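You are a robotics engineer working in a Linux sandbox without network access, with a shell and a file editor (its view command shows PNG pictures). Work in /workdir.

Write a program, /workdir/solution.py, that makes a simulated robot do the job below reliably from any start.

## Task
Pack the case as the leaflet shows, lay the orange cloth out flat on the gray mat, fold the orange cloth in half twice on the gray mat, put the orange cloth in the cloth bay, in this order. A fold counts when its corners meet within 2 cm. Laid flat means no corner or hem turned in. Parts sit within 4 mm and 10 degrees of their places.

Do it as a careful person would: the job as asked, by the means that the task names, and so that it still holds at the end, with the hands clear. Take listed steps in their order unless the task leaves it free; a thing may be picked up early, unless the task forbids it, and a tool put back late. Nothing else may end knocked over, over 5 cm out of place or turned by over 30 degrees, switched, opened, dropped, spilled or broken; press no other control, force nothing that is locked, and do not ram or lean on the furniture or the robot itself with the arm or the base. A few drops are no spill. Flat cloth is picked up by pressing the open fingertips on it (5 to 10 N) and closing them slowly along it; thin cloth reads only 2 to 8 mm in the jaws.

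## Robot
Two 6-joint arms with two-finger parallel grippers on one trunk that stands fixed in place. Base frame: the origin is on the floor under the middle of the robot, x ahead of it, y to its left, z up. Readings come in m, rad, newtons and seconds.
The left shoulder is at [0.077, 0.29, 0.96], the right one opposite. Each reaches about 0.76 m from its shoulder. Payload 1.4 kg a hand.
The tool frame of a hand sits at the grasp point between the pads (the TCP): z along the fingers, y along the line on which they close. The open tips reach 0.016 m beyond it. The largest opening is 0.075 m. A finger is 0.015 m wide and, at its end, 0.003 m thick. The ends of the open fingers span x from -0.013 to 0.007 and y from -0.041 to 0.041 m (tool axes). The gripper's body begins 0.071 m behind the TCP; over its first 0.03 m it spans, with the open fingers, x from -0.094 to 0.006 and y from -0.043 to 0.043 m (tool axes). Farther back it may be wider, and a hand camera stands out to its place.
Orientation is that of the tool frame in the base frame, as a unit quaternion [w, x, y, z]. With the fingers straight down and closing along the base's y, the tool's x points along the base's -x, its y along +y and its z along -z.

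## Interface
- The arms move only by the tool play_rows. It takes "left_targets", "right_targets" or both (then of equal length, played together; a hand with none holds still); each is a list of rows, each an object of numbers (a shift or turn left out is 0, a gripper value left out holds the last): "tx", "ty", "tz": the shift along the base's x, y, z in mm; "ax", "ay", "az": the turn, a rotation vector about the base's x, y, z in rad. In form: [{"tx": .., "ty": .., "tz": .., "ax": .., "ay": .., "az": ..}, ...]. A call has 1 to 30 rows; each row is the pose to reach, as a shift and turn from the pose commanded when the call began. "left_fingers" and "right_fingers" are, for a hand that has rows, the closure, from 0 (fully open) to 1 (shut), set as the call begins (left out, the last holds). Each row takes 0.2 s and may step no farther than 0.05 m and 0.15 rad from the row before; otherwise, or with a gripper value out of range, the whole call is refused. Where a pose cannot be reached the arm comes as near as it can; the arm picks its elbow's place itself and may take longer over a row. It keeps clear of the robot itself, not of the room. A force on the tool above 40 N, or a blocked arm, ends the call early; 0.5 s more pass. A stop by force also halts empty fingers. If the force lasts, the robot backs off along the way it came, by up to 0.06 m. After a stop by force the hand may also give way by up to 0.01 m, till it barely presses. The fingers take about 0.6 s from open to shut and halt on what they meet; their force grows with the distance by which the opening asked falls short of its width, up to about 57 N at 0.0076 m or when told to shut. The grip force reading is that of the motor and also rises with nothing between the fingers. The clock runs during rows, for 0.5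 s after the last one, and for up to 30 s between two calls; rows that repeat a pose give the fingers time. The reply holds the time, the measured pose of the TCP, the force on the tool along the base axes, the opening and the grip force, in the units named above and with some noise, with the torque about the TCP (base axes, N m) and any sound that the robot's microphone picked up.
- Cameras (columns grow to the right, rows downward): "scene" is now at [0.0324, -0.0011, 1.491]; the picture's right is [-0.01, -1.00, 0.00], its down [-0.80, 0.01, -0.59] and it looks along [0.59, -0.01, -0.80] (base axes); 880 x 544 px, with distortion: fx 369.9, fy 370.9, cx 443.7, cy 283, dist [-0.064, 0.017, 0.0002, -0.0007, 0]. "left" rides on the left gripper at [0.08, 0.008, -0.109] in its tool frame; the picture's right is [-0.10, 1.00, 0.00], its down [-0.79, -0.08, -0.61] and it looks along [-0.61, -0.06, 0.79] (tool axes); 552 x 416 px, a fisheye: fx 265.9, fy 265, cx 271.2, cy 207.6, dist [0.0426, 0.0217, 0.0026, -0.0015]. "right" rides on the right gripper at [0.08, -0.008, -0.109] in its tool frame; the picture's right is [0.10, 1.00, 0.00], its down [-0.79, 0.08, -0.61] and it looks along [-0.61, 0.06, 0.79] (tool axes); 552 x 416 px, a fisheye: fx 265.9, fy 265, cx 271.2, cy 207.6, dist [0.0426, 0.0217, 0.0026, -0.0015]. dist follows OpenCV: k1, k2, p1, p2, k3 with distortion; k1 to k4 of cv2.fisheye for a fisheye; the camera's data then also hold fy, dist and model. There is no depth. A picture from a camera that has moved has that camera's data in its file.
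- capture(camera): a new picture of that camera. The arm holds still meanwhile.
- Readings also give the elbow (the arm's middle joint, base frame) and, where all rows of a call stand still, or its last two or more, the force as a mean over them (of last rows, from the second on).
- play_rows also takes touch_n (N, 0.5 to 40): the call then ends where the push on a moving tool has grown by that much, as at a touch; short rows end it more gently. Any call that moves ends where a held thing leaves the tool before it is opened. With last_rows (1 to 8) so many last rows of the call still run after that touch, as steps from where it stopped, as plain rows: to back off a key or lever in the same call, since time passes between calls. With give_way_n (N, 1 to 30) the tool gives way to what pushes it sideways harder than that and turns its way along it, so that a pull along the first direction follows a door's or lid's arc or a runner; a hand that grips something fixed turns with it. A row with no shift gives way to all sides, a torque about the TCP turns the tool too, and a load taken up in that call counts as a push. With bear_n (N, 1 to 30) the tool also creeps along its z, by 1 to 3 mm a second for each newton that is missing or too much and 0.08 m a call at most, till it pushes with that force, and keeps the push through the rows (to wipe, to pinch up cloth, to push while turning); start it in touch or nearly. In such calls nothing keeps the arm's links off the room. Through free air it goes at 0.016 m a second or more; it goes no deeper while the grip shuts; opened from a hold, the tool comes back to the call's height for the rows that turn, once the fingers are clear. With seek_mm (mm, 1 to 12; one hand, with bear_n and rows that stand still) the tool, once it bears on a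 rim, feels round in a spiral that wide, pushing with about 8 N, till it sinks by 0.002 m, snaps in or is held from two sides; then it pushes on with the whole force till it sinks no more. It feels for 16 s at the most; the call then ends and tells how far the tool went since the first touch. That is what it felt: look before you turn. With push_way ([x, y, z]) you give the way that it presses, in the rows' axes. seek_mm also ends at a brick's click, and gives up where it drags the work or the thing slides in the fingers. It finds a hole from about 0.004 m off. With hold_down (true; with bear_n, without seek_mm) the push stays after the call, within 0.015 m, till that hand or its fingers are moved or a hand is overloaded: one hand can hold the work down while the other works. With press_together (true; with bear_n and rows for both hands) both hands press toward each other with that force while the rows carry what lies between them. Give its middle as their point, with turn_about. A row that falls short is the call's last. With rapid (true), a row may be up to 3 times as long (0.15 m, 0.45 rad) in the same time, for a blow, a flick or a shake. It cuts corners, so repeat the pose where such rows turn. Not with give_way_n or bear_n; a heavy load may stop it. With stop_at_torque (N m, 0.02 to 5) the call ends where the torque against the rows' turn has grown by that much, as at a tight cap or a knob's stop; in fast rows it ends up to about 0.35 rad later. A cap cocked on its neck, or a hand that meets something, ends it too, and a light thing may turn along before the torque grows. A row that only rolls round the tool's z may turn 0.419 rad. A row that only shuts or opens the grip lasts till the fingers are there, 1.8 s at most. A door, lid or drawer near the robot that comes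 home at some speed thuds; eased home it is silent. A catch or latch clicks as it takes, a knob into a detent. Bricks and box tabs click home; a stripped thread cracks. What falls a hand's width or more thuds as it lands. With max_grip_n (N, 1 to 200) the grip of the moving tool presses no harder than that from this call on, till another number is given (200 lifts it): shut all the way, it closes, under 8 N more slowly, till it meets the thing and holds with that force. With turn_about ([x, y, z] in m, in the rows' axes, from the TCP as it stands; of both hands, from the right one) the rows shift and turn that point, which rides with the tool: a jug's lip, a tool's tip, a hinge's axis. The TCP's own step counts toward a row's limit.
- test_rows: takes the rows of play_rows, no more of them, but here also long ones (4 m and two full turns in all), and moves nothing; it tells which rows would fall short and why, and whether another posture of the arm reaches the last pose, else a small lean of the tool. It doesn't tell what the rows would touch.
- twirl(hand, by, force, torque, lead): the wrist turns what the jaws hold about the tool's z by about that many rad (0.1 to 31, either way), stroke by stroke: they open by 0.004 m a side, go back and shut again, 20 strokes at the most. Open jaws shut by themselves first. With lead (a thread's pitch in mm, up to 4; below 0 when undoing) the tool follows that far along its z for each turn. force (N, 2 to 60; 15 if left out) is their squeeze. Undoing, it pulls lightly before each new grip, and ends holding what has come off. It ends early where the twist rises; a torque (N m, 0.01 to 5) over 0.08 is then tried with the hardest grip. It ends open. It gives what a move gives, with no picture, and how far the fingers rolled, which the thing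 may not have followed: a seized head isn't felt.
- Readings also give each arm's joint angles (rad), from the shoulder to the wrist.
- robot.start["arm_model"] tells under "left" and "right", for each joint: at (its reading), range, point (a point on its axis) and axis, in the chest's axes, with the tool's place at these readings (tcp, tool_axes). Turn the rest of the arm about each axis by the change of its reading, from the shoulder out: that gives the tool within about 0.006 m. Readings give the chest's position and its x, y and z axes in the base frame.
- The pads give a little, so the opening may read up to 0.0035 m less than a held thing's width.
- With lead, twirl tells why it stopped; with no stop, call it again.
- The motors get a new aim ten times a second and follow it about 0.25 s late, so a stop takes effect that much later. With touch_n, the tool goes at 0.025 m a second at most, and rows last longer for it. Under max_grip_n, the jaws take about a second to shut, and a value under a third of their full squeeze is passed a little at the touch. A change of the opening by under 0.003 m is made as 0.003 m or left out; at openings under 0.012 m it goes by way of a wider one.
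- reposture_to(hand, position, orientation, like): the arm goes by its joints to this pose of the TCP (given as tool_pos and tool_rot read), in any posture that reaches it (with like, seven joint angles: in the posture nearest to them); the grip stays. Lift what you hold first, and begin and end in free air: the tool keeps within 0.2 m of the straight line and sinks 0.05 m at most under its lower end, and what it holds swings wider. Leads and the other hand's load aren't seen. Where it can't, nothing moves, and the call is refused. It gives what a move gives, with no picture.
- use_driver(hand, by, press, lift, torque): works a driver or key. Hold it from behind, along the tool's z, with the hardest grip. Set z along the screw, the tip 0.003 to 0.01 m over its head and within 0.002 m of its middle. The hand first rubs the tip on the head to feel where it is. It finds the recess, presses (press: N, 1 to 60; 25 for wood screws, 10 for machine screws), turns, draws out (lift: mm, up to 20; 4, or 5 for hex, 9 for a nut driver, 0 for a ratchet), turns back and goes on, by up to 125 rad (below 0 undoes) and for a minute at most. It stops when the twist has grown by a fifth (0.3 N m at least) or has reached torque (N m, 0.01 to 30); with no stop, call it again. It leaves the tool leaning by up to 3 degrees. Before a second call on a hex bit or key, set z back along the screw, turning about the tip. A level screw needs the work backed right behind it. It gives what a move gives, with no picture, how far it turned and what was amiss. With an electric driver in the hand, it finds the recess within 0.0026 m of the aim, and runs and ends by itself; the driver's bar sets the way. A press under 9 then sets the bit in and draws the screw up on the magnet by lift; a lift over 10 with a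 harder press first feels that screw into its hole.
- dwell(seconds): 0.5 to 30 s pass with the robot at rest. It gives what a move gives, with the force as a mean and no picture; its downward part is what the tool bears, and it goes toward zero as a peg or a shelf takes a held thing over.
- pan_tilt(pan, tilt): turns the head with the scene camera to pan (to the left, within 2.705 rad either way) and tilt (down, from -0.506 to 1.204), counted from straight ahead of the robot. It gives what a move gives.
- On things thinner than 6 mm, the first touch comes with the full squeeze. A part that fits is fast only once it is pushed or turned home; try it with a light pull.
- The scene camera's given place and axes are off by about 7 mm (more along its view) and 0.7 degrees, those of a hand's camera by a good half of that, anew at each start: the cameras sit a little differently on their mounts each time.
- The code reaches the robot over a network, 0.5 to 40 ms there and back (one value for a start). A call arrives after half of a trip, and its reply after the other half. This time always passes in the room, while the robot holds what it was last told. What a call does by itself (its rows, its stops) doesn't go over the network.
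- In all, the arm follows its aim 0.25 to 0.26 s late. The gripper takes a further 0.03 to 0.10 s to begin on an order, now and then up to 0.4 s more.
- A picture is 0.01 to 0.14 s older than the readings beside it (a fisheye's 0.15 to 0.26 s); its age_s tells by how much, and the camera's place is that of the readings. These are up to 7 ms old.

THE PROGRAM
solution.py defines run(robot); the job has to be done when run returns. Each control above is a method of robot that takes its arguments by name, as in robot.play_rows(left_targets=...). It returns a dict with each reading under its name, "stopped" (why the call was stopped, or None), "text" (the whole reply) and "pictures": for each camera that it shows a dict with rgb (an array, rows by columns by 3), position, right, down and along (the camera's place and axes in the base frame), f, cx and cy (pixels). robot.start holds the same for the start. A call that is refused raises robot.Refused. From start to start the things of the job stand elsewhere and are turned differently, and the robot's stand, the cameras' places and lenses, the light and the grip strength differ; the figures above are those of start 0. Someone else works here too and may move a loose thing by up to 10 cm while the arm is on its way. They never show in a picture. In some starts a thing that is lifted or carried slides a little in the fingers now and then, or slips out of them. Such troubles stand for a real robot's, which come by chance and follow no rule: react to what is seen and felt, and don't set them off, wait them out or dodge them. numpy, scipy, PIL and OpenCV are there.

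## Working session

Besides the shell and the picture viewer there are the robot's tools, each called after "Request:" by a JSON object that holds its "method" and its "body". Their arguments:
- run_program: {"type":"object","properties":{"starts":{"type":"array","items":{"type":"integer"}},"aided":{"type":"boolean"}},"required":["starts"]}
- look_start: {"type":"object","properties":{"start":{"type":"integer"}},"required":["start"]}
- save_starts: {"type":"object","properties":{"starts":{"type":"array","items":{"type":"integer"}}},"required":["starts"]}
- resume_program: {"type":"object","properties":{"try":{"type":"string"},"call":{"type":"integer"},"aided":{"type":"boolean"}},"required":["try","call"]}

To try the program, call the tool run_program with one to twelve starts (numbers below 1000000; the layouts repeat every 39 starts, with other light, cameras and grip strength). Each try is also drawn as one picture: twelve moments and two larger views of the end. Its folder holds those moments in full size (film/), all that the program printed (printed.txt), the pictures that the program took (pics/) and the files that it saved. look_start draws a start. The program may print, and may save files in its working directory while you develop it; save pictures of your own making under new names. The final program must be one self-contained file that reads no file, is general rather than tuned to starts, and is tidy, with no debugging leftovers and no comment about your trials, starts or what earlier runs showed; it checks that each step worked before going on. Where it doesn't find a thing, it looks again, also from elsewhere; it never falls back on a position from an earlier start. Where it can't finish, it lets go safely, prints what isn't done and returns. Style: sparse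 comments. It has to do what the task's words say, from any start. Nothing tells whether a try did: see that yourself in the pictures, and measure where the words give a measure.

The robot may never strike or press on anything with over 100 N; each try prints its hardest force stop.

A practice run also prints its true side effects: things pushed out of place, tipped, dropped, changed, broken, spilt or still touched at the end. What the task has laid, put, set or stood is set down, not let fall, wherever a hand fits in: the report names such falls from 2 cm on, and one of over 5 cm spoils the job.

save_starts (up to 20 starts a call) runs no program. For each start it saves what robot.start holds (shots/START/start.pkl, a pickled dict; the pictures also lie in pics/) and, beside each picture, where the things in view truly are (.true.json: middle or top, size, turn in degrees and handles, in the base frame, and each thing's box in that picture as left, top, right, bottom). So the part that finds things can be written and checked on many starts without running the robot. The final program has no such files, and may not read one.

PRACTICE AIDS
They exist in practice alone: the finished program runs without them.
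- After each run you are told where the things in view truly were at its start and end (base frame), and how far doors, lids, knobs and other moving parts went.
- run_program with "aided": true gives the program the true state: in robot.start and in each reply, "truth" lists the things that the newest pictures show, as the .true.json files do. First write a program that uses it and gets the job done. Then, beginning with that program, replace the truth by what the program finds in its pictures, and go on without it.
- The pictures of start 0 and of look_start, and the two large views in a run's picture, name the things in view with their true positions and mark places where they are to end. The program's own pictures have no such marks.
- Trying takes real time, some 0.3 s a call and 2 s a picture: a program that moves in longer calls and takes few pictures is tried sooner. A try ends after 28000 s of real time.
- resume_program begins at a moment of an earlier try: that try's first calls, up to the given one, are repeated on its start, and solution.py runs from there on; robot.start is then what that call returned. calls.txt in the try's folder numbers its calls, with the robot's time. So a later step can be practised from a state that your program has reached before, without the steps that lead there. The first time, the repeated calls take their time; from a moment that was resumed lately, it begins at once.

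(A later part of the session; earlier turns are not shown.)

```bash
cd /workdir && cat src/l_fold.py src/m_main.py
```

```text
STEPS = 40
DOUBLING = np.array([(-0.02, 0, 0.22), (0.04, 0, 0.188), (0.1, 0, 0.158), (0.144, 0, 0.125), (0.137, 0, 0.099),
                     (0.107, 0, 0.079), (0.062, 0, 0.052), (0.025, 0, 0.021), (0.019, 0, 0.002)])
DRAWING = np.array([(0.012, 0.195, 0.005), (0.012, 0.16, 0.045), (0.012, 0.12, 0.055), (0.005, 0.04, 0.045),
                    (0, -0.02, 0.018), (0, -0.048, 0.005)])
STOW_J, STOW_H, FOLD_J, FOLD_H, TRAIL = 0.03, 0.005, 0.04, 0.0009, 0.7
HALVED, QUARTERED = vec(0.129, 0.27, 0.129, 0.264), vec(0.137, 0.13, 0.132, 0.132)


def is_folded(outline, sides):
    """Whether the outline has these sides; layers whose corners miss each other by 2 cm make one of them 1 cm longer."""
    quad = outline.quad()
    return bool(quad and np.all(np.abs(sides_of(quad) - sides) < 0.012)
                and abs(outline.area / (sides[0] * sides[1]) - 1) < 0.09 and outline.on_mat(0.012))


class Folder:
    """Folds the flat cloth twice and puts it in its bay. A quad's corners count from the near right one."""

    def __init__(self, hands):
        self.hands, self.rig, self.room = hands, hands.rig, hands.room
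        self.bay = apply(hands.site.poses["case"], vec(*BAY, BAY_Z))

    def halving(self, quad):
        """Both hands lift the cloth by its near hem, trail its far half on the mat and come back over that."""
        grips = {self.rig.left: Grip(quad[3], True), self.rig.right: Grip(quad[0], False)}
        x, y, _ = self.hands.mat
        middle = vec(max(0.305, x - 0.135), np.clip(0.07, y - 0.05, y + 0.045), TABLE_Z)
        routes, turns = {}, {}
        for arm, grip in grips.items():
            hem = middle + (0, arm.side * (SIDE / 2 - FROM_SIDE - 0.003), 0.002)
            routes[arm] = [*curve(grip.point, hem - (0.04, 0, 0), 0.245, RISING), *(hem + DOUBLING)]
            turns[arm] = np.minimum(np.arange(len(routes[arm])) / 4, 1) * wrap(-arm.side * np.pi / 2 - heading_of(grip.along))
        return Handling(self.room, routes, {arm: heading_of(grip.into) for arm, grip in grips.items()}, turns,
                        slides={arm: vec(-0.02, 0, 0) for arm in grips}, slack=0.2)

    def misses(self, fold):
        """How far each hand's landing is from where the corner under it is seen to lie."""
        corners, misses = Outline(self.rig.scene(), self.hands.site).corners, {}
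        true_cloth(self.rig, 'trailed')  # DEV
        for arm, route in fold.routes.items():
            expected = route[-1] + (-DOUBLING[-1, 0], arm.side * FROM_SIDE, 0)
            seen = [(corner.point - expected) * (1, 1, 0) for corner in corners
                    if corner.inward @ vec(1, -arm.side, 0) > 1.2 and norm(corner.point - expected) < 0.06]
            if seen:
                misses[arm] = min(seen, key=norm)
        log('   misses', {a.name: (m[:2] * 1000).round().tolist() for a, m in misses.items()})  # DEV
        left, right = (misses.get(arm, sum(misses.values(), np.zeros(3))) for arm in fold.arms)
        excess = vec(0, max(left[1] - right[1] - 0.005, 0) / 2, 0)
        return dict(zip(fold.arms, (left - excess, right + excess)))

    def halve(self, fold):
        hands, turn = self.hands, fold.count - 5
        hands.pinch(fold)
        hands.carry(fold, 1, 5, 0.03)
        peek(hands, 'hanging')  # DEV
        hands.carry(fold, 6, turn, 0.03)
        fold.shift(self.misses(fold))
        hands.carry(fold, turn + 1, step=0.015)
        peek(hands, 'arrived')  # DEV
        hands.open_out(fold, -1, {arm: vec(-1, 0, 0) for arm in fold.arms})
        hands.withdraw(fold)

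    @staticmethod
    def across(quad, share):
        """Points of the right and the left side, a share of the way from the far side."""
        near_right, far_right, far_left, near_left = (corner.point for corner in quad)
        return far_right + share * (near_right - far_right), far_left + share * (near_left - far_left)

    def quartering(self, quad):
        """The left hand takes both layers of the right side over to the left one, with its fingertips trailing."""
        arm, (start, end) = self.rig.left, self.across(quad, 0.52)
        into = unit(end - start)
        route = curve(start + (FOLD_J - 0.004) * into, end - (FOLD_J - 0.01) * into + 0.008 * UP, 0.095, TURNING)
        fold = Handling(self.room, {arm: route}, {arm: heading_of(into)}, slides={arm: 0.05 * into + 0.004 * UP},
                        opening=FOLD_J, slack=0.15, dips=np.outer((0, 0, 0.2, 0.5, 0.8, 1, 1, 1), TRAIL * into))
        fold.into = into
        return fold

    def quarter(self, fold):
        hands = self.hands
        hands.plough(fold, FOLD_H)
        hands.carry(fold, step=0.02)
        peek(hands, 'arrived')  # DEV
        hands.sweep(fold)
        hands.withdraw(fold)

    def stowing(self, quad):
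        """The right hand takes the stack by its last crease and draws it over the case's wall, so that it never hangs."""
        arm, (crease, hems) = self.rig.right, self.across(quad, 0.49)
        into = unit(hems - crease)
        grip = crease + (STOW_J - 0.005) * into
        route = [grip, grip + 0.014 * UP, *apply(self.hands.site.poses["case"], DRAWING + (*BAY, BAY_Z))]
        turns = np.clip(np.arange(len(route)) - 1, 0, 1) * wrap(np.pi / 2 - heading_of(into))
        stow = Handling(self.room, {arm: route}, {arm: heading_of(into)}, {arm: turns}, opening=STOW_J, slack=0.2)
        stow.into = into
        return stow

    def stow(self, stow):
        hands = self.hands
        hands.plough(stow, STOW_H)
        hands.carry(stow, step=0.02)
        peek(hands, 'arrived')  # DEV
        hands.open_out(stow, -1, {self.rig.right: vec(0, -1, 0)})
        hands.withdraw(stow)

    def stowed(self):
        """Whether the folded cloth lies inside its bay."""
        self.rig.park([self.rig.right])
        self.rig.face(self.bay)
        outline = Outline(self.rig.scene(), self.hands.site, BAY_Z + 0.004)
        true_cloth(self.rig, 'bay')  # DEV
        if outline.area < 0.2 * SIDE ** 2:
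            return False
        own = apply(inverse(self.hands.site.poses["case"]), outline.rim)[:, :2] - BAY
        log('in bay', outline.area / SIDE ** 2, own.min(0), own.max(0), sides_of(q) if (q := outline.quad()) else '')  # DEV
        return bool(np.all(np.abs(own) < BAY_HALF + 0.004))


class ClothJob:
    """Takes the cloth from a heap to its bay; each step is chosen by how the cloth is seen to lie."""

    def __init__(self, rig, bodies):
        self.hands = Hands(rig, bodies)
        self.spreader, self.folder = Spreader(self.hands), Folder(self.hands)
        self.folds = 0

    def step(self):
        """Tells whether the cloth is stowed."""
        outline, folder, folds = self.hands.survey(), self.folder, self.folds
        quad = outline.quad()
        if folds == 2 and is_folded(outline, QUARTERED) and (stow := folder.stowing(quad)).feasible:
            checkpoint('f2', self.hands.rig)  # DEV
            folder.stow(stow)
            return folder.stowed()
        if folds and is_folded(outline, HALVED) and (fold := folder.quartering(quad)).feasible:
            checkpoint('f1', self.hands.rig)  # DEV
            self.folds = 2
            folder.quarter(fold)
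            return False
        self.folds = 0
        if folds and outline.area < 0.7 * SIDE ** 2:
            log('BADFOLD', folds)  # DEV
            print("The fold is not true; starting over.")
            self.spreader.lays = 0
            self.spreader.begin([corner.point for corner in quad[1:3]] if quad else (), 4.0)
            if outline.area < 0.4 * SIDE ** 2:
                self.spreader.fetch(outline, quad[3:] if quad else [])
                return False
        ready = is_flat(outline) and (fold := folder.halving(quad)).feasible
        if self.spreader.smooth(outline, not ready):
            return False
        if ready:
            checkpoint('flat', self.hands.rig)  # DEV
            self.folds = 1
            folder.halve(fold)
        elif not self.spreader.brush(outline):
            self.spreader.rearrange(outline)
        return False

    def do(self):
        hands, setbacks = self.hands, 0
        hands.stand_by(hands.arms)
        for _ in range(STEPS):
            _now[0] - T0[0] > LIMIT and DEVSTOP()  # DEV
            try:
                if self.step():
                    return
                setbacks = 0
            except (Setback, Unfinished) as setback:
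                log('SETBACK', setback)  # DEV
                print("Trying again:", setback)
                hands.clear()
                if (setbacks := setbacks + 1) > 7:
                    break
        raise Unfinished("the cloth is not folded and stowed")


def run(robot):
    rig, packer, job = Rig(robot), None, None
    try:
        views = rig.calibrate()
        packer = Packer(rig)
        packer.do(views)
        checkpoint('packed', rig)  # DEV
        T0[0] = _now[0]  # DEV
        rig.park([rig.right], OPEN)
        job = ClothJob(rig, [part.body()[::3] for part in packer.parts])
        job.do()
        print("The case is packed and the cloth lies folded in its bay.")
    except (Setback, Unfinished, robot.Refused) as reason:
        log(traceback.format_exc())  # DEV
        loose = [row[0] for step in LEAFLET for row in step] if packer is None else [
            part.name for part in packer.parts if not part.packed]
        print("Stopped: %s. Not done: %sthe cloth." % (reason, "".join("the %s, " % name for name in loose)))
        with contextlib.suppress(Setback, Unfinished, robot.Refused):
            if job:
                job.hands.clear()
            elif packer:
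                packer.give_up()
```

```bash
cd /workdir && cat src/j_cloth.py src/i_outline.py
```

```text
SIDE, FROM_HEM, FROM_SIDE, EMPTY, FRICTION, PUSH, FORCE = 0.265, 0.023, 0.012, 0.0006, 0.9, 2.0, 7.0


def curve(start, end, height, shape):
    """Points from the start to the end, by rows of the share of the way and the share of the height."""
    runs, heights = np.array(shape, float).T
    return start + np.outer(runs, end - start) + np.outer(heights * height, UP)


RISING = ((0, 0), (0, 0.12), (0.1, 0.4), (0.3, 0.7), (0.6, 0.95), (1, 1))
TRAILING = ((0, 1), (0, 0.91), (0.17, 0.82), (0.35, 0.71), (0.57, 0.53), (0.8, 0.32), (1.07, 0.11), (1.06, 0.08), (1, 0))
OVERTURNING = (*TRAILING[:6], (0.88, 0.24), (0.8, 0.15), (0.66, 0.06), (0.6, 0))
TURNING = ((0, 0), (0.08, 0.25), (0.24, 0.62), (0.42, 0.94), (0.58, 1), (0.74, 0.72), (0.9, 0.3), (1, 0))


class Grip:
    """Where to pinch a corner so that the ridge in the fingers runs along its hem to the next corner, or the last."""

    def __init__(self, corner, onward):
        self.along = unit(corner.inward + (1 if onward else -1) * np.cross(corner.inward, UP))
        self.into = unit(corner.inward - (1 if onward else -1) * np.cross(corner.inward, UP))
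        self.point = corner.point + FROM_HEM * self.into + FROM_SIDE * self.along


class Hands:
    """Both hands' ways with the cloth."""

    def __init__(self, rig, bodies):
        guard = np.mgrid[0.176:0.177, -0.44:0.441:0.011, TABLE_Z:0.87:0.012].reshape(3, -1).T
        self.rig, self.site, self.room = rig, rig.site, Room(rig.site, [guard, *bodies])
        self.arms = (rig.left, rig.right)
        self.mat = rig.site.poses["mat"][:3, 3] + TABLE_Z * UP
        self.outline, self.wary = None, True

    def stand_by(self, arms):
        """Sends the hands to the sides of the mat, where their cameras look at it."""
        grid = np.array(list(itertools.product((-0.9, -0.6, -0.3, 0, 0.3, 0.6, 0.9), (-0.3, -0.15, 0, 0.2), ROLLS)))
        cost = np.sum(((grid - (0, -0.3, 0)) / (0.6, 0.25, 0.7)) ** 2, 1)
        posts = [Stances(arm, vec(min(self.mat[0], 0.38), self.mat[1] + 0.02 + 0.32 * arm.side, 1.01),
                         grid - (arm.side * np.pi / 2, 0, 0), cost) for arm in arms]
        if goals := {post.arm: post.T[0] for post in posts if norm(post.arm.at - post.T[0, :3, 3]) > 0.03}:
            self.rig.go(goals, OPEN)

    def survey(self):
        """The cloth's outline; unless it lies on the mat, with the arms out of the way and from more than one side."""
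        self.rig.face(self.mat - (0, 0.06, 0))
        self.outline = Outline(self.rig.scene(), self.site)
        for aside in (-0.3, 0.15):
            if not self.outline.on_mat(0.05):
                self.rig.park(self.arms)
                self.rig.face(self.mat + (0, aside, 0))
                self.outline = max(self.outline, Outline(self.rig.scene(), self.site), key=lambda outline: outline.area)
        self.truth = true_cloth(self.rig)  # DEV
        log('area %.3f' % (self.outline.area / SIDE ** 2), ' '.join('%s(%d,%d a%d f%.1f)' % ('x' if self.truth is None or self.truth[0] is None or (d := np.linalg.norm((self.truth[0] - c.point)[:, :2], axis=1)).min() > 0.01 else d.argmin(), *(c.point - self.mat)[:2] * 1000, np.degrees(c.angle), c.flaw) for c in self.outline.corners), (sides_of(q) * 1000).astype(int) if (q := self.outline.quad()) else '')  # DEV
        return self.outline

    def look_from_the_sides(self):
        self.stand_by(self.arms)
        self.outline.compare([Outline(self.rig.look(arm), self.site) for arm in self.arms])
        log('parallax', [int(c.parallax * 1000) for c in self.outline.corners])  # DEV

    @staticmethod
    def check(stopped):
        if stopped:
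            raise Setback(stopped)

    def bear(self, handling, k, steps, opening=None, push=0.0):
        """Presses down near one of the points, by steps of a shift for each hand and a force."""
        self.rig.play({arm: [pressing(arm, handling.pose(arm, k, shifts.get(arm, 0) - 0.002 * UP), push - newtons * UP)
                             for shifts, newtons in steps] for arm in handling.arms}, opening, free=False)

    def glide(self, routes, newtons):
        """Slides the pressing fingers through their poses, pushing ahead by what friction holds them back."""
        counts, paths = np.max([self.rig.counts(poses, 0.009) for poses in routes.values()], 0), {}
        for arm, poses in routes.items():
            rows = [(nudged(T, share * gap(T, on)), unit(gap(T, on)[:3])) for T, on, count in zip(poses, poses[1:], counts)
                    for share in np.arange(1, count + 1) / count]
            paths[arm] = [pressing(arm, shifted(T, -0.002 * UP), newtons * (FRICTION * way - UP))
                          for T, way in rows + [rows[-1], rows[-1], (poses[-1], 0.0)]]
        self.rig.play(paths, free=False)
        for a, poses in routes.items(): log('  slid', a.name, (gap(poses[0], a.T)[:3] * 1000).round(), (gap(poses[0], poses[-1])[:3] * 1000).round(), a.force)  # DEV

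    def slide(self, handling, k, shifts, newtons=3.0):
        self.glide({arm: [handling.pose(arm, k), handling.pose(arm, k, shift)] for arm, shift in shifts.items()}, newtons)
        handling.shift(shifts)

    def come_down(self, handling):
        """Goes down to the first points, unless the cloth no longer lies there as it was seen."""
        rig, arms = self.rig, handling.arms
        self.check(not handling.feasible and "the cloth is out of reach")
        log('press', [(a.name, ((handling.routes[a][0] - self.mat) * 1000).astype(int)[:2].tolist(), handling.angles[a][0].round(2).tolist(), handling.angles[a][-1].round(2).tolist()) for a in arms], 'cost', handling.cost)  # DEV
        if idle := [arm for arm in self.arms if arm not in arms and arm.at[0] > 0.15]:
            rig.park(idle)
        self.check(rig.go(handling.above(self.room, 0, 0.17, 0.06), handling.opening))
        self.check(rig.play(rig.lines({arm: [T] for arm, T in handling.above(self.room, 0, 0.09).items()}, 0.03, 1)))
        change = max(self.outline.mismatch(rig.look(arm), handling.routes[arm][0], 0.05) for arm in arms)
        log('  change', change)  # DEV
        self.wary = not self.wary or change < 0.3
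        self.check(not self.wary and "the cloth was moved")
        self.check(rig.play(rig.lines({arm: [handling.pose(arm, 0, height * UP) for height in (0.03, 0.012, 0.005)]
                                       for arm in arms}, 0.03, 1)))

    def press(self, handling, newtons):
        self.come_down(handling)
        self.bear(handling, 0, [({}, newtons * share) for share in (0, 0.5, 1, 1)])
        for a in handling.arms: log('  pressed', a.name, 'miss', (gap(handling.pose(a, 0), a.T) * 1000).round(1)[:3], 'F', a.force)  # DEV
        peek(self, 'pressed', handling.arms)  # DEV

    def pinch(self, handling):
        """Takes up a ridge of the top layer."""
        self.press(handling, 7.0)
        self.bear(handling, 0, [({}, 7.0)], 0.0)
        self.test_grip(handling, {})

    def plough(self, handling, thickness):
        """Takes up all the layers at a side: the outer finger, skimming the mat, closes on the inner one at the first point."""
        (arm,), wide, inward = handling.arms, handling.opening, handling.into
        self.check(not handling.feasible and "the cloth is out of reach")
        openings = np.r_[np.linspace(wide, 0.0125, round((wide - 0.0125) / 0.009) + 1), 0]
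        stance = handling.angles[arm][0]
        rolls = lowering(stance[0], -inward) * thickness / np.maximum(openings - 0.0015, 0.012)
        stance[2] = rolls[0]
        handling.shift({arm: -wide / 2 * inward})
        self.press(handling, FORCE)
        for opening, stance[2] in zip(openings[1:], rolls[1:]):
            self.bear(handling, 0, [({arm: (wide - opening) / 2 * inward}, FORCE)], opening, PUSH * inward)
            peek(self, 'closing', handling.arms)  # DEV
        handling.shift({arm: wide / 2 * inward})
        self.test_grip(handling, {arm: -inward})

    def test_grip(self, handling, outward):
        self.rig.play(self.rig.lines(handling.poses([0], 0.001 * UP), rest=1), free=False)
        for a in handling.arms: log('  shut', a.name, a.width, a.squeeze)  # DEV
        peek(self, 'shut', handling.arms)  # DEV
        if any(arm.width < EMPTY for arm in handling.arms):
            self.open_out(handling, 0, outward)
            self.withdraw(handling, 0)
            raise Setback("the cloth was not pinched")

    def carry(self, handling, first=1, last=None, step=0.025):
        """Follows the routes; after a stop, from the next point on."""
        last = handling.count - 1 if last is None else last
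        self.check(not handling.feasible and "the way is out of reach")
        for _ in range(3):
            stopped = self.rig.play(self.rig.lines(handling.poses(range(first, last + 1)), step, 1))
            for a in handling.arms: log('  carried', a.name, a.width, a.squeeze, 'miss', (gap(handling.pose(a, last), a.T) * 1000).round(1)[:3], 'F', a.force)  # DEV
            if not stopped:
                return
            nearest = np.argmin(sum(np.linalg.norm(route - arm.at, axis=1) for arm, route in handling.routes.items()))
            first = int(np.clip(nearest + 1, first, last))
        raise Setback(stopped)

    def land(self, handling, k, newtons):
        """Presses down on what lies under one of the points."""
        handling.shift({arm: (self.site.floor(route[k]) + arm.width / 2 * abs(np.sin(handling.angles[arm][k, 2]))
                              - route[k][2]) * UP for arm, route in handling.routes.items()})
        self.bear(handling, k, [({}, 0), ({}, newtons)])

    def open_out(self, handling, k, outward, newtons=3.0):
        """Bears down and opens so that the outer fingers alone move, which draws the ridges flat."""
        self.land(handling, k, newtons)
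        shifts = {arm: way * handling.opening / 2 for arm, way in outward.items()}
        for share in (0.5, 1):
            self.bear(handling, k, [({arm: shift * share for arm, shift in shifts.items()}, newtons)], handling.opening * share)
        handling.shift(shifts)
        peek(self, 'opened', handling.arms)  # DEV

    def sweep(self, handling):
        """Lets go of a hem that was turned over, stands the fingers up around its flap and strokes that out."""
        (arm,), rig = handling.arms, self.rig
        ahead, rolled = unit(handling.slides[arm] * (1, 1, 0)), handling.pose(arm, -1)
        aside = rolled[:3, 1] * np.sign(rolled[2, 1]) * (abs(rolled[2, 1]) > 0.2)
        for opening in (0.012, 0.024):
            rig.play(rig.lines({arm: [shifted(rolled, opening / 2 * aside)]}), opening, free=False)
        peek(self, 'let go', handling.arms)  # DEV
        handling.angles[arm][-1, 2] = 0.0
        rig.play(rig.lines({arm: [handling.pose(arm, -1, 0.004 * ahead * norm(aside) + 0.001 * UP)]}, rest=1), free=False)
        peek(self, 'upright', handling.arms)  # DEV
        handling.shift(handling.slides)
        self.carry(handling, handling.count - 1, step=0.01)
        peek(self, 'swept', handling.arms)  # DEV

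    def withdraw(self, handling, k=-1):
        rig, arms = self.rig, handling.arms
        near, far = handling.above(self.room, k, 0.09), handling.above(self.room, k, 0.17, 0.06)
        rig.play(rig.lines({arm: [handling.pose(arm, k, 0.03 * UP), near[arm], far[arm]] for arm in arms}))
        self.stand_by(arms)

    def clear(self):
        """From wherever they stand, the hands set down what they hold and go back."""
        rig = self.rig
        if holding := [arm for arm in self.arms if EMPTY < arm.width < 0.009]:
            with contextlib.suppress(Unfinished):
                rig.play(rig.lines({arm: [shifted(arm.T, min(self.site.floor(arm.at) + 0.035 - arm.at[2], 0) * UP)]
                                    for arm in holding}))
            rig.hold(holding, JAWS)
        for arm in self.arms:
            for height in (0.03, 0.06, 0.06):
                with contextlib.suppress(Unfinished):
                    if arm.at[2] < 0.9:
                        rig.move(arm, [shifted(arm.T, height * (UP + 0.3 * unit((arm.base - arm.at) * (arm.at[0] > 0.3))))])
        self.stand_by(self.arms)


def line_through(points):
    """The middle of some points, the way in which they run from first to last, and how far they stray from it."""
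    middle = points.mean(0)
    _, spreads, axes = np.linalg.svd(points - middle, full_matrices=False)
    return middle, axes[0] * np.sign(axes[0] @ (points[-1] - points[0])), spreads[1] / np.sqrt(len(points))


def crossing(first, second):
    steps = np.linalg.lstsq(np.c_[first[1], -second[1]], second[0] - first[0], rcond=None)[0]
    return first[0] + steps[0] * first[1]


class Corner:
    """A point of an outline, with the straight sides that meet there; flaw is low for a corner of the hem."""

    def __init__(self, rim, index, steps=np.arange(6, 34)):
        self.index, self.tip, self.parallax = index, rim[index], 0.0
        lines = [line_through(rim.take(index + way * steps, 0, mode="wrap")) for way in (-1, 1)]
        self.sides = [line[1] for line in lines]
        self.inward = unit(sum(self.sides))
        self.angle = float(np.arccos(np.clip(self.sides[0] @ self.sides[1], -1, 1)))
        self.apex = crossing(*lines)
        self.blunt = norm(self.apex - self.tip)
        self.point = self.apex if self.blunt < 0.006 else self.tip
        self.flaw = abs(self.angle - np.pi / 2) / 0.35 + max(self.blunt - 0.003, 0) / 0.004 + sum(
            line[2] for line in lines) / 0.002

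    @property
    def doubt(self):
        return min(self.flaw, 6.0) + max(self.parallax - 0.007, 0) / 0.005


def orange_in(view, site, xs, ys, z):
    """Which points of a level plane the view shows as cloth, and which it shows at all."""
    shade, seen = from_above(view, shades(view, site), z, xs, ys)
    orange = seen & (shade[..., 1] > 0.33) & (shade[..., 2] < 0.1 - 0.6 * shade[..., 1])
    orange = cv2.morphologyEx(orange.astype(np.uint8), cv2.MORPH_OPEN, np.ones((3, 3)))
    return cv2.morphologyEx(orange, cv2.MORPH_CLOSE, np.ones((5, 5))) > 0, seen


def polygon_area(points):
    return float(np.sum(np.cross(points, np.roll(points, -1, 0))[:, 2]) / 2)


class Outline:
    """The cloth's rim on a level plane, as a view shows it: points a millimetre apart, anticlockwise."""

    def __init__(self, view, site, z=TABLE_Z):
        middle = site.poses["mat"][:3, 3]
        self.xs, self.ys = middle[0] + np.arange(-0.26, 0.3, 0.001), middle[1] + np.arange(-0.56, 0.44, 0.001)
        self.site, self.z = site, z
        self.orange, seen = orange_in(view, site, self.xs, self.ys, z + 0.001)
        self.free = ndimage.minimum_filter(seen, 25, mode="constant")
        found = max(cv2.findContours(self.orange.astype(np.uint8), cv2.RETR_EXTERNAL, cv2.CHAIN_APPROX_NONE)[0],
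                    key=cv2.contourArea, default=np.zeros((1, 1, 2), np.int32))
        self.area, self.corners, self.rim = cv2.contourArea(found) * 1e-6, [], np.zeros((1, 3))
        if self.area < 0.002:
            return
        cells = found[:, 0, ::-1]
        rim = np.c_[self.xs[cells[:, 0]], self.ys[cells[:, 1]], np.full(len(cells), z)]
        rim = ndimage.gaussian_filter1d(rim, 1.0, 0, mode="wrap")
        rim = np.vstack([rim, rim[:1]])[::1 if polygon_area(rim) > 0 else -1]
        along = np.r_[0, np.cumsum(np.linalg.norm(np.diff(rim, axis=0), axis=1))]
        self.rim = np.column_stack([np.interp(np.arange(0, along[-1], 0.001), along, rim[:, k]) for k in range(3)])
        self.middle = self.rim.mean(0)  # DEV
        back, on = (unit(np.roll(self.rim, way * 16, 0) - self.rim) for way in (1, -1))
        sharp = np.where(np.cross(on, back)[:, 2] > 0, dot(back, on), -1)
        peaks = (sharp == ndimage.maximum_filter1d(sharp, 25, mode="wrap")) & (sharp > -0.8)
        self.corners = [Corner(self.rim, index) for index in np.flatnonzero(peaks & self.free[self._cells(self.rim)])]

    def compare(self, others):
        """Notes how far each corner lies from its like in the other outlines; that grows with its height."""
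        for corner in self.corners:
            corner.parallax = min([min([norm(corner.tip - like.tip) for like in other.corners
                                        if like.inward @ corner.inward > 0.6] + [0.025])
                                   for other in others if other.free[self._cells(corner.tip)]], default=0.012)

    def _cells(self, points):
        cells = np.round((points[..., :2] - (self.xs[0], self.ys[0])) / 0.001).astype(int)
        return np.clip(cells[..., 0], 0, len(self.xs) - 1), np.clip(cells[..., 1], 0, len(self.ys) - 1)

    def mismatch(self, view, point, reach):
        """The share of the plane near a point in which another view differs: there the cloth is raised, or has moved."""
        steps = np.arange(-reach, reach + 0.0005, 0.001)
        orange, seen = orange_in(view, self.site, point[0] + steps, point[1] + steps, self.z + 0.001)
        near = np.dstack(np.meshgrid(steps, steps, indexing="ij"))
        seen &= np.linalg.norm(near, axis=2) < reach
        return float(np.mean((orange != self.orange[self._cells(near + point[:2])])[seen])) if seen.mean() > 0.4 else 0.0

    def on_mat(self, margin):
        return bool(self.site.within("mat", self.rim, MAT_HALF + margin).all())

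    def thickest(self):
        """Points well inside the cloth, the farthest from its rim first."""
        depth = ndimage.distance_transform_edt(self.orange)[::10, ::10]
        cells = np.argwhere(depth > 12)
        cells = 10 * cells[np.argsort(-depth[depth > 12])]
        points = np.c_[self.xs[cells[:, 0]], self.ys[cells[:, 1]], np.full(len(cells), self.z)]
        return points[apart(points, 0.035, 6)] if len(points) else points

    def ears(self):
        """Where a cloth that lies open has a corner turned in: the middle of each crease, with the hems that point beyond it."""
        box, ears = cv2.boxPoints(cv2.minAreaRect(np.float32(self.rim[:, :2]))), []
        for way in box - box.mean(0) if self.area > max(0.6 * SIDE ** 2, 0.84 * cv2.contourArea(box)) else ():
            ear = Corner(self.rim, np.argmax(self.rim[:, :2] @ way), np.arange(45, 100))
            ear = Corner(self.rim, np.argmin(np.linalg.norm(self.rim - ear.apex, axis=1)), np.arange(45, 100))
            if (0.006 < (ear.tip - ear.apex) @ ear.inward < 0.05 and abs(ear.angle - np.pi / 2) < 0.45
                    and not any(corner.flaw < 2 and norm(corner.tip - ear.tip) < 0.025 for corner in self.corners)):
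                ears.append(ear)
        return ears

    def along(self, first, second):
        """How far it is along the rim from one corner on to another."""
        return (second.index - first.index) % len(self.rim) / 1000

    def quad(self):
        """The four corners that span the most, anticlockwise from the near right one; None unless they span the whole."""
        corners = max(itertools.combinations(self.corners, 4), default=None,
                      key=lambda four: polygon_area(np.array([corner.point for corner in four])))
        if corners is None or abs(polygon_area(np.array([corner.point for corner in corners])) / self.area - 1) > 0.12:
            return None
        first = int(np.argmin([corner.point[0] + corner.point[1] for corner in corners]))
        return corners[first:] + corners[:first]


def sides_of(quad):
    """The lengths of the right, far, left and near sides."""
    return np.array([norm(quad[k - 3].point - quad[k].point) for k in range(4)])
```

```bash
cd /workdir && cat src/k_spread.py && cat src/e_find.py
```

```text
SPAN = SIDE - 2 * FROM_SIDE - 0.01
SQUARE = SIDE / 2 * np.array([(-1, -1, 0), (1, -1, 0), (1, 1, 0), (-1, 1, 0)])


class Spreader:
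    """Lays the cloth out flat on the mat."""

    def __init__(self, hands):
        self.hands, self.rig, self.room = hands, hands.rig, hands.room
        x, y = hands.mat[0], np.clip(0.065, hands.mat[1] - 0.045, hands.mat[1] + 0.05)
        near = max(0.26, x - 0.145)
        self.courses = {1: (vec(min(x + 0.19, near + 0.3), y, TABLE_Z), vec(near, y, TABLE_Z)),
                        -1: (vec(max(0.2, x - 0.21), y, TABLE_Z), vec(min(x + 0.125, 0.51), y, TABLE_Z))}
        nearest = np.clip(x - 0.15, 0.235, 0.28) + SIDE / 2
        self.bounds = (vec(nearest, max(y - 0.015, hands.mat[1] - 0.045), TABLE_Z),
                       vec(nearest + 0.008, min(y + 0.015, hands.mat[1] + 0.055), TABLE_Z))
        self.chance = np.random.default_rng(0)
        self.tucks = self.lays = 0
        self.begin()

    def begin(self, shunned=(), doubt=0.0, drawn=None):
        """Notes that the cloth lies anew: at which points not to take it next, and which corner was drawn into reach."""
        self.shunned, self.doubt, self.drawn, self.brushed, self.pulls = shunned, doubt, drawn, [], 0

    def dragging(self, grip, goal, partner):
        """One hand presses on a corner and slides it over the table, till its hem points to another place."""
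        shares = np.linspace(0, 1, 4)
        turns = shares * wrap(heading_of(partner - goal) - heading_of(grip.along))
        route = np.linspace(grip.point + 0.005 * (grip.along - grip.into), goal, 4)
        return min((Handling(self.room, {arm: route}, {arm: heading_of(route[1] - arm.base) - turns[-1] / 2 + np.pi / 2},
                             {arm: turns}, opening=0.014, slack=0.6, rolls=(0,)) for arm in self.hands.arms),
                   key=lambda handling: handling.cost)

    def drag(self, handling):
        self.hands.press(handling, 4.0)
        self.hands.glide(handling.poses(range(handling.count)), 4.0)
        self.begin(drawn=handling.drawn)
        self.hands.withdraw(handling)

    def lifting(self, left, right, over):
        """Both hands take a corner each and lift the cloth, to lay it with the same face up at these corners or turned over."""
        grips = dict(zip(self.hands.arms, (left, right)))
        ahead = vec(np.sign(np.cross(left.along, left.into)[2]), 0, 0)
        span = min(norm(left.point - right.point), SPAN - 0.012)
        start, end = self.courses[-ahead[0] if over else ahead[0]]
        way = curve(start, end, SIDE - 0.002, OVERTURNING if over else TRAILING)
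        routes, turns = {}, {}
        for arm, grip in grips.items():
            beside = vec(0, arm.side * span / 2, 0)
            routes[arm] = [*curve(grip.point, 0.7 * start + 0.3 * end + beside, SIDE * 1.04, RISING),
                           0.4 * start + 0.6 * end + beside + 0.12 * UP, way[-1] + beside + (0, 0.01 * arm.side, 0) - 0.015 * ahead]
            turns[arm] = vec(0, 0, 0.25, 0.6, 0.9, 1, 1, 1) * wrap(-arm.side * np.pi / 2 - heading_of(grip.along))
        handling = Handling(self.room, routes, {arm: heading_of(grip.into) for arm, grip in grips.items()}, turns, slack=0.3)
        handling.ahead, handling.way, handling.over = ahead, way, over
        return handling

    def stretch(self, handling):
        """Moves the hands apart till the hem hangs straight, or the cloth holds them back; returns their span."""
        rig, (left, right) = self.rig, handling.arms
        span = norm(handling.routes[left][5] - handling.routes[right][5])
        for wider in np.linspace(span, SPAN, 2 + int((SPAN - span) / 0.014))[1:]:
            poses = {arm: handling.pose(arm, 5, (0, arm.side * (wider - span) / 2, 0)) for arm in handling.arms}
            stopped = rig.play(rig.lines({arm: [T] for arm, T in poses.items()}, rest=1), free=False)
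            behind = sum(arm.side * (apply(poses[arm], NIB) - apply(arm.T, NIB))[1] for arm in handling.arms)
            if stopped or behind > 0.009 or min(left.width, right.width) < EMPTY:
                log('   stretch', wider, 'behind', behind, left.width, right.width)  # DEV
                return wider - behind
        return SPAN

    def lay(self, lift):
        hands, arms = self.hands, lift.arms
        hands.pinch(lift)
        hands.carry(lift, 1, 5, 0.03)
        span = max(self.stretch(lift), 0.21)
        peek(hands, 'hanging')  # DEV
        routes, rest = {}, {}
        for arm in arms:
            beside = vec(0, arm.side * (span / 2 - 0.001), 0.002)
            routes[arm] = [lift.routes[arm][5] * (1, 0, 1) + (0, lift.way[0, 1] + beside[1], 0), *(lift.way + beside)]
            rest[arm] = np.full(len(routes[arm]), lift.angles[arm][0, 0] + lift.turns[arm][5] - lift.angles[arm][5, 0])
        down = Handling(self.room, routes, turns=rest, held={arm: lift.angles[arm][5] for arm in arms},
                        slides={arm: -0.022 * lift.ahead for arm in arms})
        log('down', down.cost, [down.angles[a][[1, -1]].round(2).tolist() for a in down.arms] if np.isfinite(down.cost) else '')  # DEV
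        hands.carry(down, 1, 1)
        hands.carry(down, 2, step=0.04)
        peek(hands, 'landed')  # DEV
        hands.open_out(down, -1, {arm: -lift.ahead for arm in arms})
        hands.slide(down, -1, {arm: -0.003 * lift.ahead + (0, 0.004 * arm.side, 0) for arm in arms})
        self.begin([route[-1] + 0.06 * lift.ahead * lift.over for route in down.routes.values()], 4.0 if lift.over else 1.0)
        self.lays += 1
        hands.withdraw(down)

    def fetching(self, arm, point, into):
        """One hand lifts the cloth at a point and trails it across the mat."""
        middle, ahead = vec(min(self.hands.mat[0], 0.38), self.hands.mat[1], TABLE_Z + 0.002), vec(0, arm.side, 0)
        start, end = middle - 0.09 * ahead, middle + 0.15 * ahead
        route = [*curve(vec(*point[:2], self.hands.site.floor(point)), start, 0.28, RISING), *curve(start, end, 0.28, TRAILING)[3:]]
        turns = np.clip(np.arange(len(route)) / 4 - 0.25, 0, 1) * wrap(heading_of(-ahead) - heading_of(into))
        return Handling(self.room, {arm: route}, {arm: heading_of(into)}, {arm: turns}, slides={arm: 0.015 * ahead})

    def fetch(self, outline, corners):
        """Shakes the cloth up, or brings it back to the mat: by the first of these corners in reach, else by its middle."""
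        holds = [(grip.point, grip.into) for corner in corners for grip in (Grip(corner, True), Grip(corner, False))]
        for point, into in holds + [(point, towards(turn)) for point in outline.thickest() for turn in (0, np.pi / 2)]:
            fetch = min((self.fetching(arm, point, into) for arm in self.hands.arms), key=lambda handling: handling.cost)
            if fetch.feasible:
                log('DO fetch', fetch.cost)  # DEV
                self.hands.pinch(fetch)
                self.hands.carry(fetch, step=0.03)
                self.hands.open_out(fetch, -1, {arm: unit(slide) for arm, slide in fetch.slides.items()})
                self.begin(drawn=((0, 1), fetch.routes[fetch.arms[0]][-1]))
                self.hands.withdraw(fetch)
                return
        raise Setback("the cloth is not seen or out of reach")

    def brush(self, outline):
        """Strokes outward over a corner that may be turned in on top; tells whether there was one."""
        for ear in outline.ears():
            route = np.array([ear.tip + (ear.blunt + 0.018) * ear.inward, ear.apex - 0.005 * ear.inward]) + 0.003 * UP
            if all(norm(ear.apex - point) > 0.08 for point in self.brushed):
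                self.brushed.append(ear.apex)
                stroke = min((Handling(self.room, {arm: route}, {arm: heading_of(ear.inward)}, opening=0.0, slack=0.6, rolls=(0,))
                              for arm in self.hands.arms), key=lambda handling: handling.cost)
                log('BRUSH', (ear.apex - self.hands.mat)[:2], ear.blunt, stroke.cost)  # DEV
                if stroke.feasible:
                    self.hands.come_down(stroke)
                    self.hands.carry(stroke, 0, step=0.012)
                    self.hands.withdraw(stroke)
                    return True
        return False

    def misses(self, quad):
        """The way from each corner to its place in the nearest square that lies on the mat and in easy reach."""
        points = np.array([corner.point for corner in quad])
        own = points - points.mean(0)
        turn = np.arctan2(np.cross(SQUARE, own)[:, 2].sum(), dot(SQUARE, own).sum())
        return np.clip(points.mean(0), *self.bounds) + SQUARE @ rot_z(np.clip(turn, -0.05, 0.05)).T - points

    def smoothing(self, pulls):
        """Both hands press on a corner each and slide it by a shift."""
        options = []
        for arms in (self.hands.arms, self.hands.arms[::-1]):
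            chosen = {arm: pulls[arms.index(arm)] for arm in self.hands.arms}
            points = {arm: corner.point + 0.018 * corner.inward for arm, (corner, _) in chosen.items()}
            options.append(Handling(self.room, {arm: [point] for arm, point in points.items()},
                                    {arm: heading_of(point - arm.base) + np.pi / 2 for arm, point in points.items()},
                                    slides={arm: shift for arm, (_, shift) in chosen.items()}, opening=0.012, slack=1.5))
        log('   smoothing', [round(h.cost, 1) for h in options])  # DEV
        return min(options, key=lambda handling: handling.cost)

    def smooth(self, outline, needed):
        """Draws the side that gains the most by it taut and toward its place; tells whether any was worth it."""
        quad = outline.quad()
        if (not quad or self.pulls > 5 or outline.area < 0.78 * SIDE ** 2 or sides_of(quad).min() < SIDE - 0.05
                or any(corner.flaw > 3 for corner in quad)):
            return False
        misses, options = self.misses(quad), []
        for k in range(4):
            along = unit(quad[k].point - quad[k - 1].point)
            outward, shifts = np.cross(along, UP), misses[[k - 1, k]]
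            gain = (shifts[1] - shifts[0]) @ along + 0.5 * np.maximum(shifts @ outward - 0.004, 0).sum()
            shifts = shifts - np.outer(np.minimum(shifts @ outward, 0), outward) + np.outer((-0.0015, 0.0015), along)
            options.append((gain, list(zip((quad[k - 1], quad[k]), shifts))))
        log('gains', [int(g * 1000) for g, _ in options], (misses[:, :2] * 1000).astype(int).tolist())  # DEV
        for gain, pulls in sorted(options, key=lambda option: -option[0]):
            if gain > (0.003 if needed else 0.009 + 0.0015 * self.pulls) and (handling := self.smoothing(pulls)).feasible:
                self.pulls += 1
                self.hands.press(handling, 3.0)
                self.hands.slide(handling, 0, handling.slides)
                self.hands.withdraw(handling)
                return True
        return False

    def pairs(self, outline):
        """Pairs of corners that may be the ends of one hem, the likeliest first, each with its doubt."""
        ranked = [(pair[0].doubt + pair[1].doubt + abs(outline.along(*pair) - 0.25) / 0.035
                   + self.doubt * sum(norm(corner.point - point) < 0.05 for point in self.shunned for corner in pair)
                   - (4 if self.drawn and any(norm(pair[k].point - self.drawn[1]) < 0.05 for k in self.drawn[0]) else 0)
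                   + self.chance.uniform(0, max(self.lays - 1, 0)), *pair)
                  for pair in itertools.permutations(outline.corners, 2)
                  if 0.07 < norm(pair[0].point - pair[1].point) < 1.45 * SIDE]
        return sorted(ranked, key=lambda pair: pair[0])

    def rearrange(self, outline):
        """Lifts and lays the cloth by its likeliest hem, or first draws that hem within reach of both hands.

        A corner that stays turned in after that lies underneath with a set crease; turning the cloth over brings it up."""
        self.hands.look_from_the_sides()
        self.tucks = self.tucks + 1 if outline.ears() else 0
        over = self.tucks > 0 and self.tucks % 2 == 0
        best, pairs = (np.inf, None), self.pairs(outline)[:4]
        log('pairs', [(round(float(d), 1), outline.corners.index(a), outline.corners.index(b)) for d, a, b in pairs])  # DEV
        for doubt, first, second in pairs:
            if doubt >= best[0]:
                break
            grips = Grip(first, True), Grip(second, False)
            lift = min(self.lifting(*grips, over), self.lifting(*grips[::-1], over), key=lambda handling: handling.cost)
            log('  lift', lift.cost)  # DEV
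            options = [(doubt + 0.1 * lift.cost, self.lay, lift)]
            if lift.cost > 4 and outline.area < 0.6 * SIDE ** 2:
                k = int(np.argmin([grip.point[1] for grip in grips]))
                left = grips[1 - k].point
                goal = vec(np.clip(left[0] + 0.06, 0.3, 0.43), max(min(left[1] - 0.22, 0.02), self.hands.mat[1] - 0.16), TABLE_Z)
                if norm(goal - grips[k].point) > 0.05:
                    drag = self.dragging(grips[k], goal, left)
                    drag.drawn = (k,), goal
                    options.append((doubt + (1.2 if self.drawn else 0.4) + 0.02 * drag.cost, self.drag, drag))
            best = min(best, *options, key=lambda option: option[0])
        if best[1] is None:
            self.fetch(outline, sorted(outline.corners, key=lambda corner: corner.doubt + self.chance.uniform(0, 2)))
        else:
            log('DO', best[1].__name__, best[0], 'OVER' * over)  # DEV
            best[1](best[2])


def is_flat(outline):
    quad = outline.quad()
    return bool(quad and outline.area > 0.92 * SIDE ** 2 and sides_of(quad).min() > SIDE - 0.017
                and all(corner.flaw < 2 for corner in quad) and outline.on_mat(0.006))


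# Colours of faces that look up, in white light: log brightness, log red/green, log blue/green; spreads of the last two.
PAINTS = {
    "amber": (5.0, 0.40, -0.72, 0.12, 0.25), "black": (4.1, 0.05, -0.08, 0.18, 0.2),
    "blue": (4.8, -0.21, 0.26, 0.1, 0.11), "brown": (4.35, 0.28, -0.30, 0.1, 0.1),
    "cream": (5.35, 0.05, -0.12, 0.08, 0.12), "green": (4.62, -0.47, -0.39, 0.22, 0.1),
    "purple": (4.8, 0.2, 0.4, 0.1, 0.16), "red": (4.68, 0.77, -0.17, 0.24, 0.1),
    "sky": (5.2, -0.15, 0.14, 0.08, 0.08), "steel": (5.2, 0.04, -0.04, 0.09, 0.09),
    "tan": (5.0, 0.17, -0.35, 0.1, 0.1), "white": (5.35, 0.02, -0.06, 0.06, 0.07),
    "table": (4.64, -0.18, -0.155, 0.06, 0.05), "board": (5.04, 0.17, -0.315, 0.04, 0.05),
    "mat": (4.72, 0.0, 0.0, 0.035, 0.035), "case": (4.45, 0.0, 0.0, 0.035, 0.035)}
GROUNDS = ("table", "board", "mat", "case")
SIDE_LIGHT, CLUTTER = vec(-0.65, 0.04, -0.1), 0.05


def density(shade, paint, aside=0.0):
    """How likely a paint looks like this; aside runs from 0 for a face that looks up to 1 for an upright one."""
    paint, aside = np.asarray(paint, np.float32), np.asarray(aside, np.float32)
    power, volume = 0.0, 15.7
    for k, width in enumerate((0.28 + 0.14 * aside, paint[..., 3] + 0.02 * aside, paint[..., 4] + 0.03 * aside)):
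        power = power + ((shade[..., k] - paint[..., k] - np.float32(SIDE_LIGHT[k]) * aside) / width) ** 2
        volume = volume * width
    return np.exp(-0.5 * power) / volume


def shades(view, site):
    """The picture in the measures of PAINTS, balanced on the fixtures; how likely it is bare ground; and the room."""
    if view.shades is None:
        log = np.log(cv2.GaussianBlur(view.rgb.astype(np.float32), (0, 0), 0.8) + 8)
        image = np.dstack([log.mean(2), log[..., 0] - log[..., 1], log[..., 2] - log[..., 1]])
        pixels = np.dstack(np.meshgrid(np.arange(1.5, view.width, 4), np.arange(1.5, view.height, 4)))
        points, rim = view.on_plane(pixels, TABLE_Z), view.on_plane(pixels, RIM_Z)
        beyond = ~site.on_table(points)
        ground = np.select([site.within("case", rim, CASE_HALF) | site.within("case", points, CASE_HALF),
                            site.within("board", points, BOARD_HALF), site.within("mat", points, MAT_HALF)], [3, 1, 2])
        known = view.sees(pixels) & ~beyond & (apply(inverse(site.poses["case"]), points)[..., 0] < 0.18)
        cast = sample(image, pixels[known]) - np.array([PAINTS[name][:3] for name in GROUNDS])[ground[known]]
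        if np.any(cast[:, 1] < 0.35):
            image -= np.median(cast[cast[:, 1] < 0.35], 0)

        def enlarged(mask):
            return cv2.resize(cv2.dilate(mask.astype(np.float32), np.ones((3, 3))), (view.width, view.height))

        bare = sum(density(image, PAINTS[name]) * (0.01 + enlarged(ground == k)) for k, name in enumerate(GROUNDS))
        view.shades = np.dstack([image, bare / 2, enlarged(beyond)])
    return view.shades


def odds(shade, paint, aside):
    """From -1 where a pixel shows ground to 1 where it shows the paint."""
    ratio = (density(shade, paint, aside) + CLUTTER) / (shade[..., 3] + CLUTTER)
    return np.clip(np.log(ratio) / 3, -1, 1 - 0.85 * shade[..., 4])


def likeness(views, site, shape, poses, every=1, above=0.0):
    """How well the views show the shape's colours at each of the poses, and how many views' worth of it is in sight."""
    poses = np.asarray(poses, np.float32).reshape(-1, 4, 4)
    turn = poses[:, :3, :3].transpose(0, 2, 1)
    points, normals = shape.skin[::every] @ turn + poses[:, None, :3, 3], shape.normals[::every] @ turn
    paints = np.array([PAINTS[name] for name in shape.skin_paints[::every]])
    counted = (normals[..., 2] > (0.7 if isinstance(shape, Block) else -2)) & (points[..., 2] > above)
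    total, sight = 0.0, 0.0
    for view in views:
        pixels = view.project(points)
        weight = np.maximum(np.sum(normals * unit(view.eye - points), -1) - 0.15, 0) * counted
        weight *= view.sees(pixels) / (weight.sum(1, keepdims=True) + 1e-6)
        score = odds(sample(shades(view, site), pixels), paints, np.minimum(1 - normals[..., 2], 1))
        total, sight = total + np.sum(weight * score, 1), sight + weight.sum(1)
    return total / (sight + 0.3), sight


class Sighting:
    """A part's pose, fitted to its edges near a guess, and a score of how well the views bear it out."""

    def __init__(self, views, site, shape, T, cov, reaches=(4, 3, 2), search=False, above=0.0):
        middle = pose(shape.height / 2 * UP)

        def edges_of(M, view):
            edges = shape.edges(M @ inverse(middle), view)
            return edges[edges[:, 2] > above]

        start = search_pose(views, edges_of, T @ middle, cov, 1200) if search else T @ middle
        self.fit = Fit(views, edges_of, start, cov, reaches, T @ middle, 0.06)
        self.T, self.centre = self.fit.T @ inverse(middle), self.fit.T[:3, 3]
        self.colour, self.sight = (float(v[0]) for v in likeness(views, site, shape, self.T, above=above))
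        self.score = min(self.colour, 0.5 + 0.2 * self.colour) + self.fit.share


def settled(site, shape, T):
    """The ways in which the part could rest near this pose, flat or tipped over an edge, each with its doubt."""
    axis = int(np.argmax(np.abs(T[2, :3])))
    upright = axis == 2 or isinstance(shape, Block)
    up = T[:3, axis] * np.sign(T[2, axis]) if upright else unit(UP - T[2, 2] * T[:3, 2])
    centre = apply(T, shape.height / 2 * UP)
    flat = pose(centre, rot(unit(np.cross(up, UP)) * np.arccos(min(up[2], 1))) @ T[:3, :3])
    hull = apply(flat, shape.hull - shape.height / 2 * UP)
    hull = hull[hull[:, 2] < hull[:, 2].min() + 0.002]
    slants = np.mgrid[-0.44:0.45:0.04, -0.44:0.45:0.04].reshape(2, -1).T
    lifts = np.max(site.floor(hull) - hull[:, 2] - slants @ (hull - centre)[:, :2].T, 1)
    ways = []
    rests = {(lifts[k], *slants[k]) for weight in 0.003 * np.vstack([np.eye(2), -np.eye(2)])
             for k in [np.argmin(lifts + slants @ weight)]} | {(site.floor(centre) - hull[:, 2].min(), 0.0, 0.0)}
    for lift, along_x, along_y in np.unique(np.round(list(rests), 4), axis=0):
        tipped = np.hypot(along_x, along_y) > 0.01
        rest = nudged(flat, vec(0, 0, lift, along_y, -along_x, 0)) @ pose(-shape.height / 2 * UP)
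        tilt = 0.05 if tipped else 0.004 if upright else 0.02
        ways.append((rest, spread((0.004, 0.004, 0.002 if tipped else 0.0005), (tilt, tilt, 0.15))))
    return ways


def sight_near(views, site, shape, T, search=True):
    """The best sighting of a part that rests near this pose."""
    for reaches in ((4, 3), (3, 2)):
        sighting = max((Sighting(views, site, shape, *way, reaches, search) for way in settled(site, shape, T)),
                       key=lambda s: s.score)
        T, search = sighting.T, False
    return sighting


def seek(views, site, shape, spots):
    """Sightings of a part at or near these spots of the table, the best first."""
    rng = np.random.default_rng(0)
    presence, sight = 0.0, 0.3
    for view in views:
        pixels = view.project(spots + 0.014 * UP)
        shade, seen = sample(shades(view, site), pixels), view.sees(pixels)
        presence = presence + seen * np.max([odds(shade, PAINTS[p], 0.4) for p in set(shape.skin_paints)], 0)
        sight = sight + seen
    order = np.argsort(-presence / sight)
    seeds = spots[order[apart(spots[order, :2], 0.02)]]
    sightings = []
    for rest, period in shape.rests():
        def poses_of(rows):
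            T = np.tile(np.eye(4), (len(rows), 1, 1))
            T[:, :3, :3] = Rotation.from_rotvec(rows[:, 2:] * UP).as_matrix()
            T[:, :2, 3] = rows[:, :2]
            T[:, 2, 3] = site.floor(T[:, :3, 3])
            return T @ rest

        rows = np.c_[seeds[:, :2], np.zeros(len(seeds))]
        for scatter, count in ((0.012, 5000 if period else 1500), (0.005, 1200), (0.002, 800)):
            rows = np.vstack([rows, rows[rng.integers(len(rows), size=count)]
                              + rng.standard_normal((count, 3)) * scatter * (1, 1, 30 * bool(period))])
            rows[:, 2] += rng.uniform(0, period, len(rows)) * (scatter > 0.01)
            rows = rows[np.argsort(-likeness(views, site, shape, poses_of(rows), 3 if scatter > 0.004 else 1)[0])]
            ends = np.c_[rows[:, :2], np.cos(rows[:, 2:]) * 0.02, np.sin(rows[:, 2:]) * 0.02]
            rows = rows[apart(ends if period > np.pi else rows[:, :2], 0.03, 20)]
        scores = likeness(views, site, shape, poses_of(rows[:5]))[0]
        sightings += [sight_near(views, site, shape, T, False) for T in poses_of(rows[:5])[scores > 0.15]]
    sightings.sort(key=lambda sighting: -sighting.score)
    sightings += [sight_near(views, site, shape, sighting.T) for sighting in sightings[:2]]
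    return sorted(sightings, key=lambda sighting: -sighting.score)


def apart(points, distance, most=40):
    """Indices of the first points that keep this distance from all that were taken before them."""
    taken, free = [], np.ones(len(points), bool)
    while free.any() and len(taken) < most:
        taken.append(int(np.argmax(free)))
        free &= np.linalg.norm(points - points[taken[-1]], axis=1) > distance
    return taken


def table_spots(site, x=(-0.2, 0.21), y=(-0.41, -0.11)):
    spots = apply(site.poses["case"], np.mgrid[x[0]:x[1]:0.004, y[0]:y[1]:0.004, :1].reshape(3, -1).T)
    spots[:, 2] = site.floor(spots)
    return spots
```

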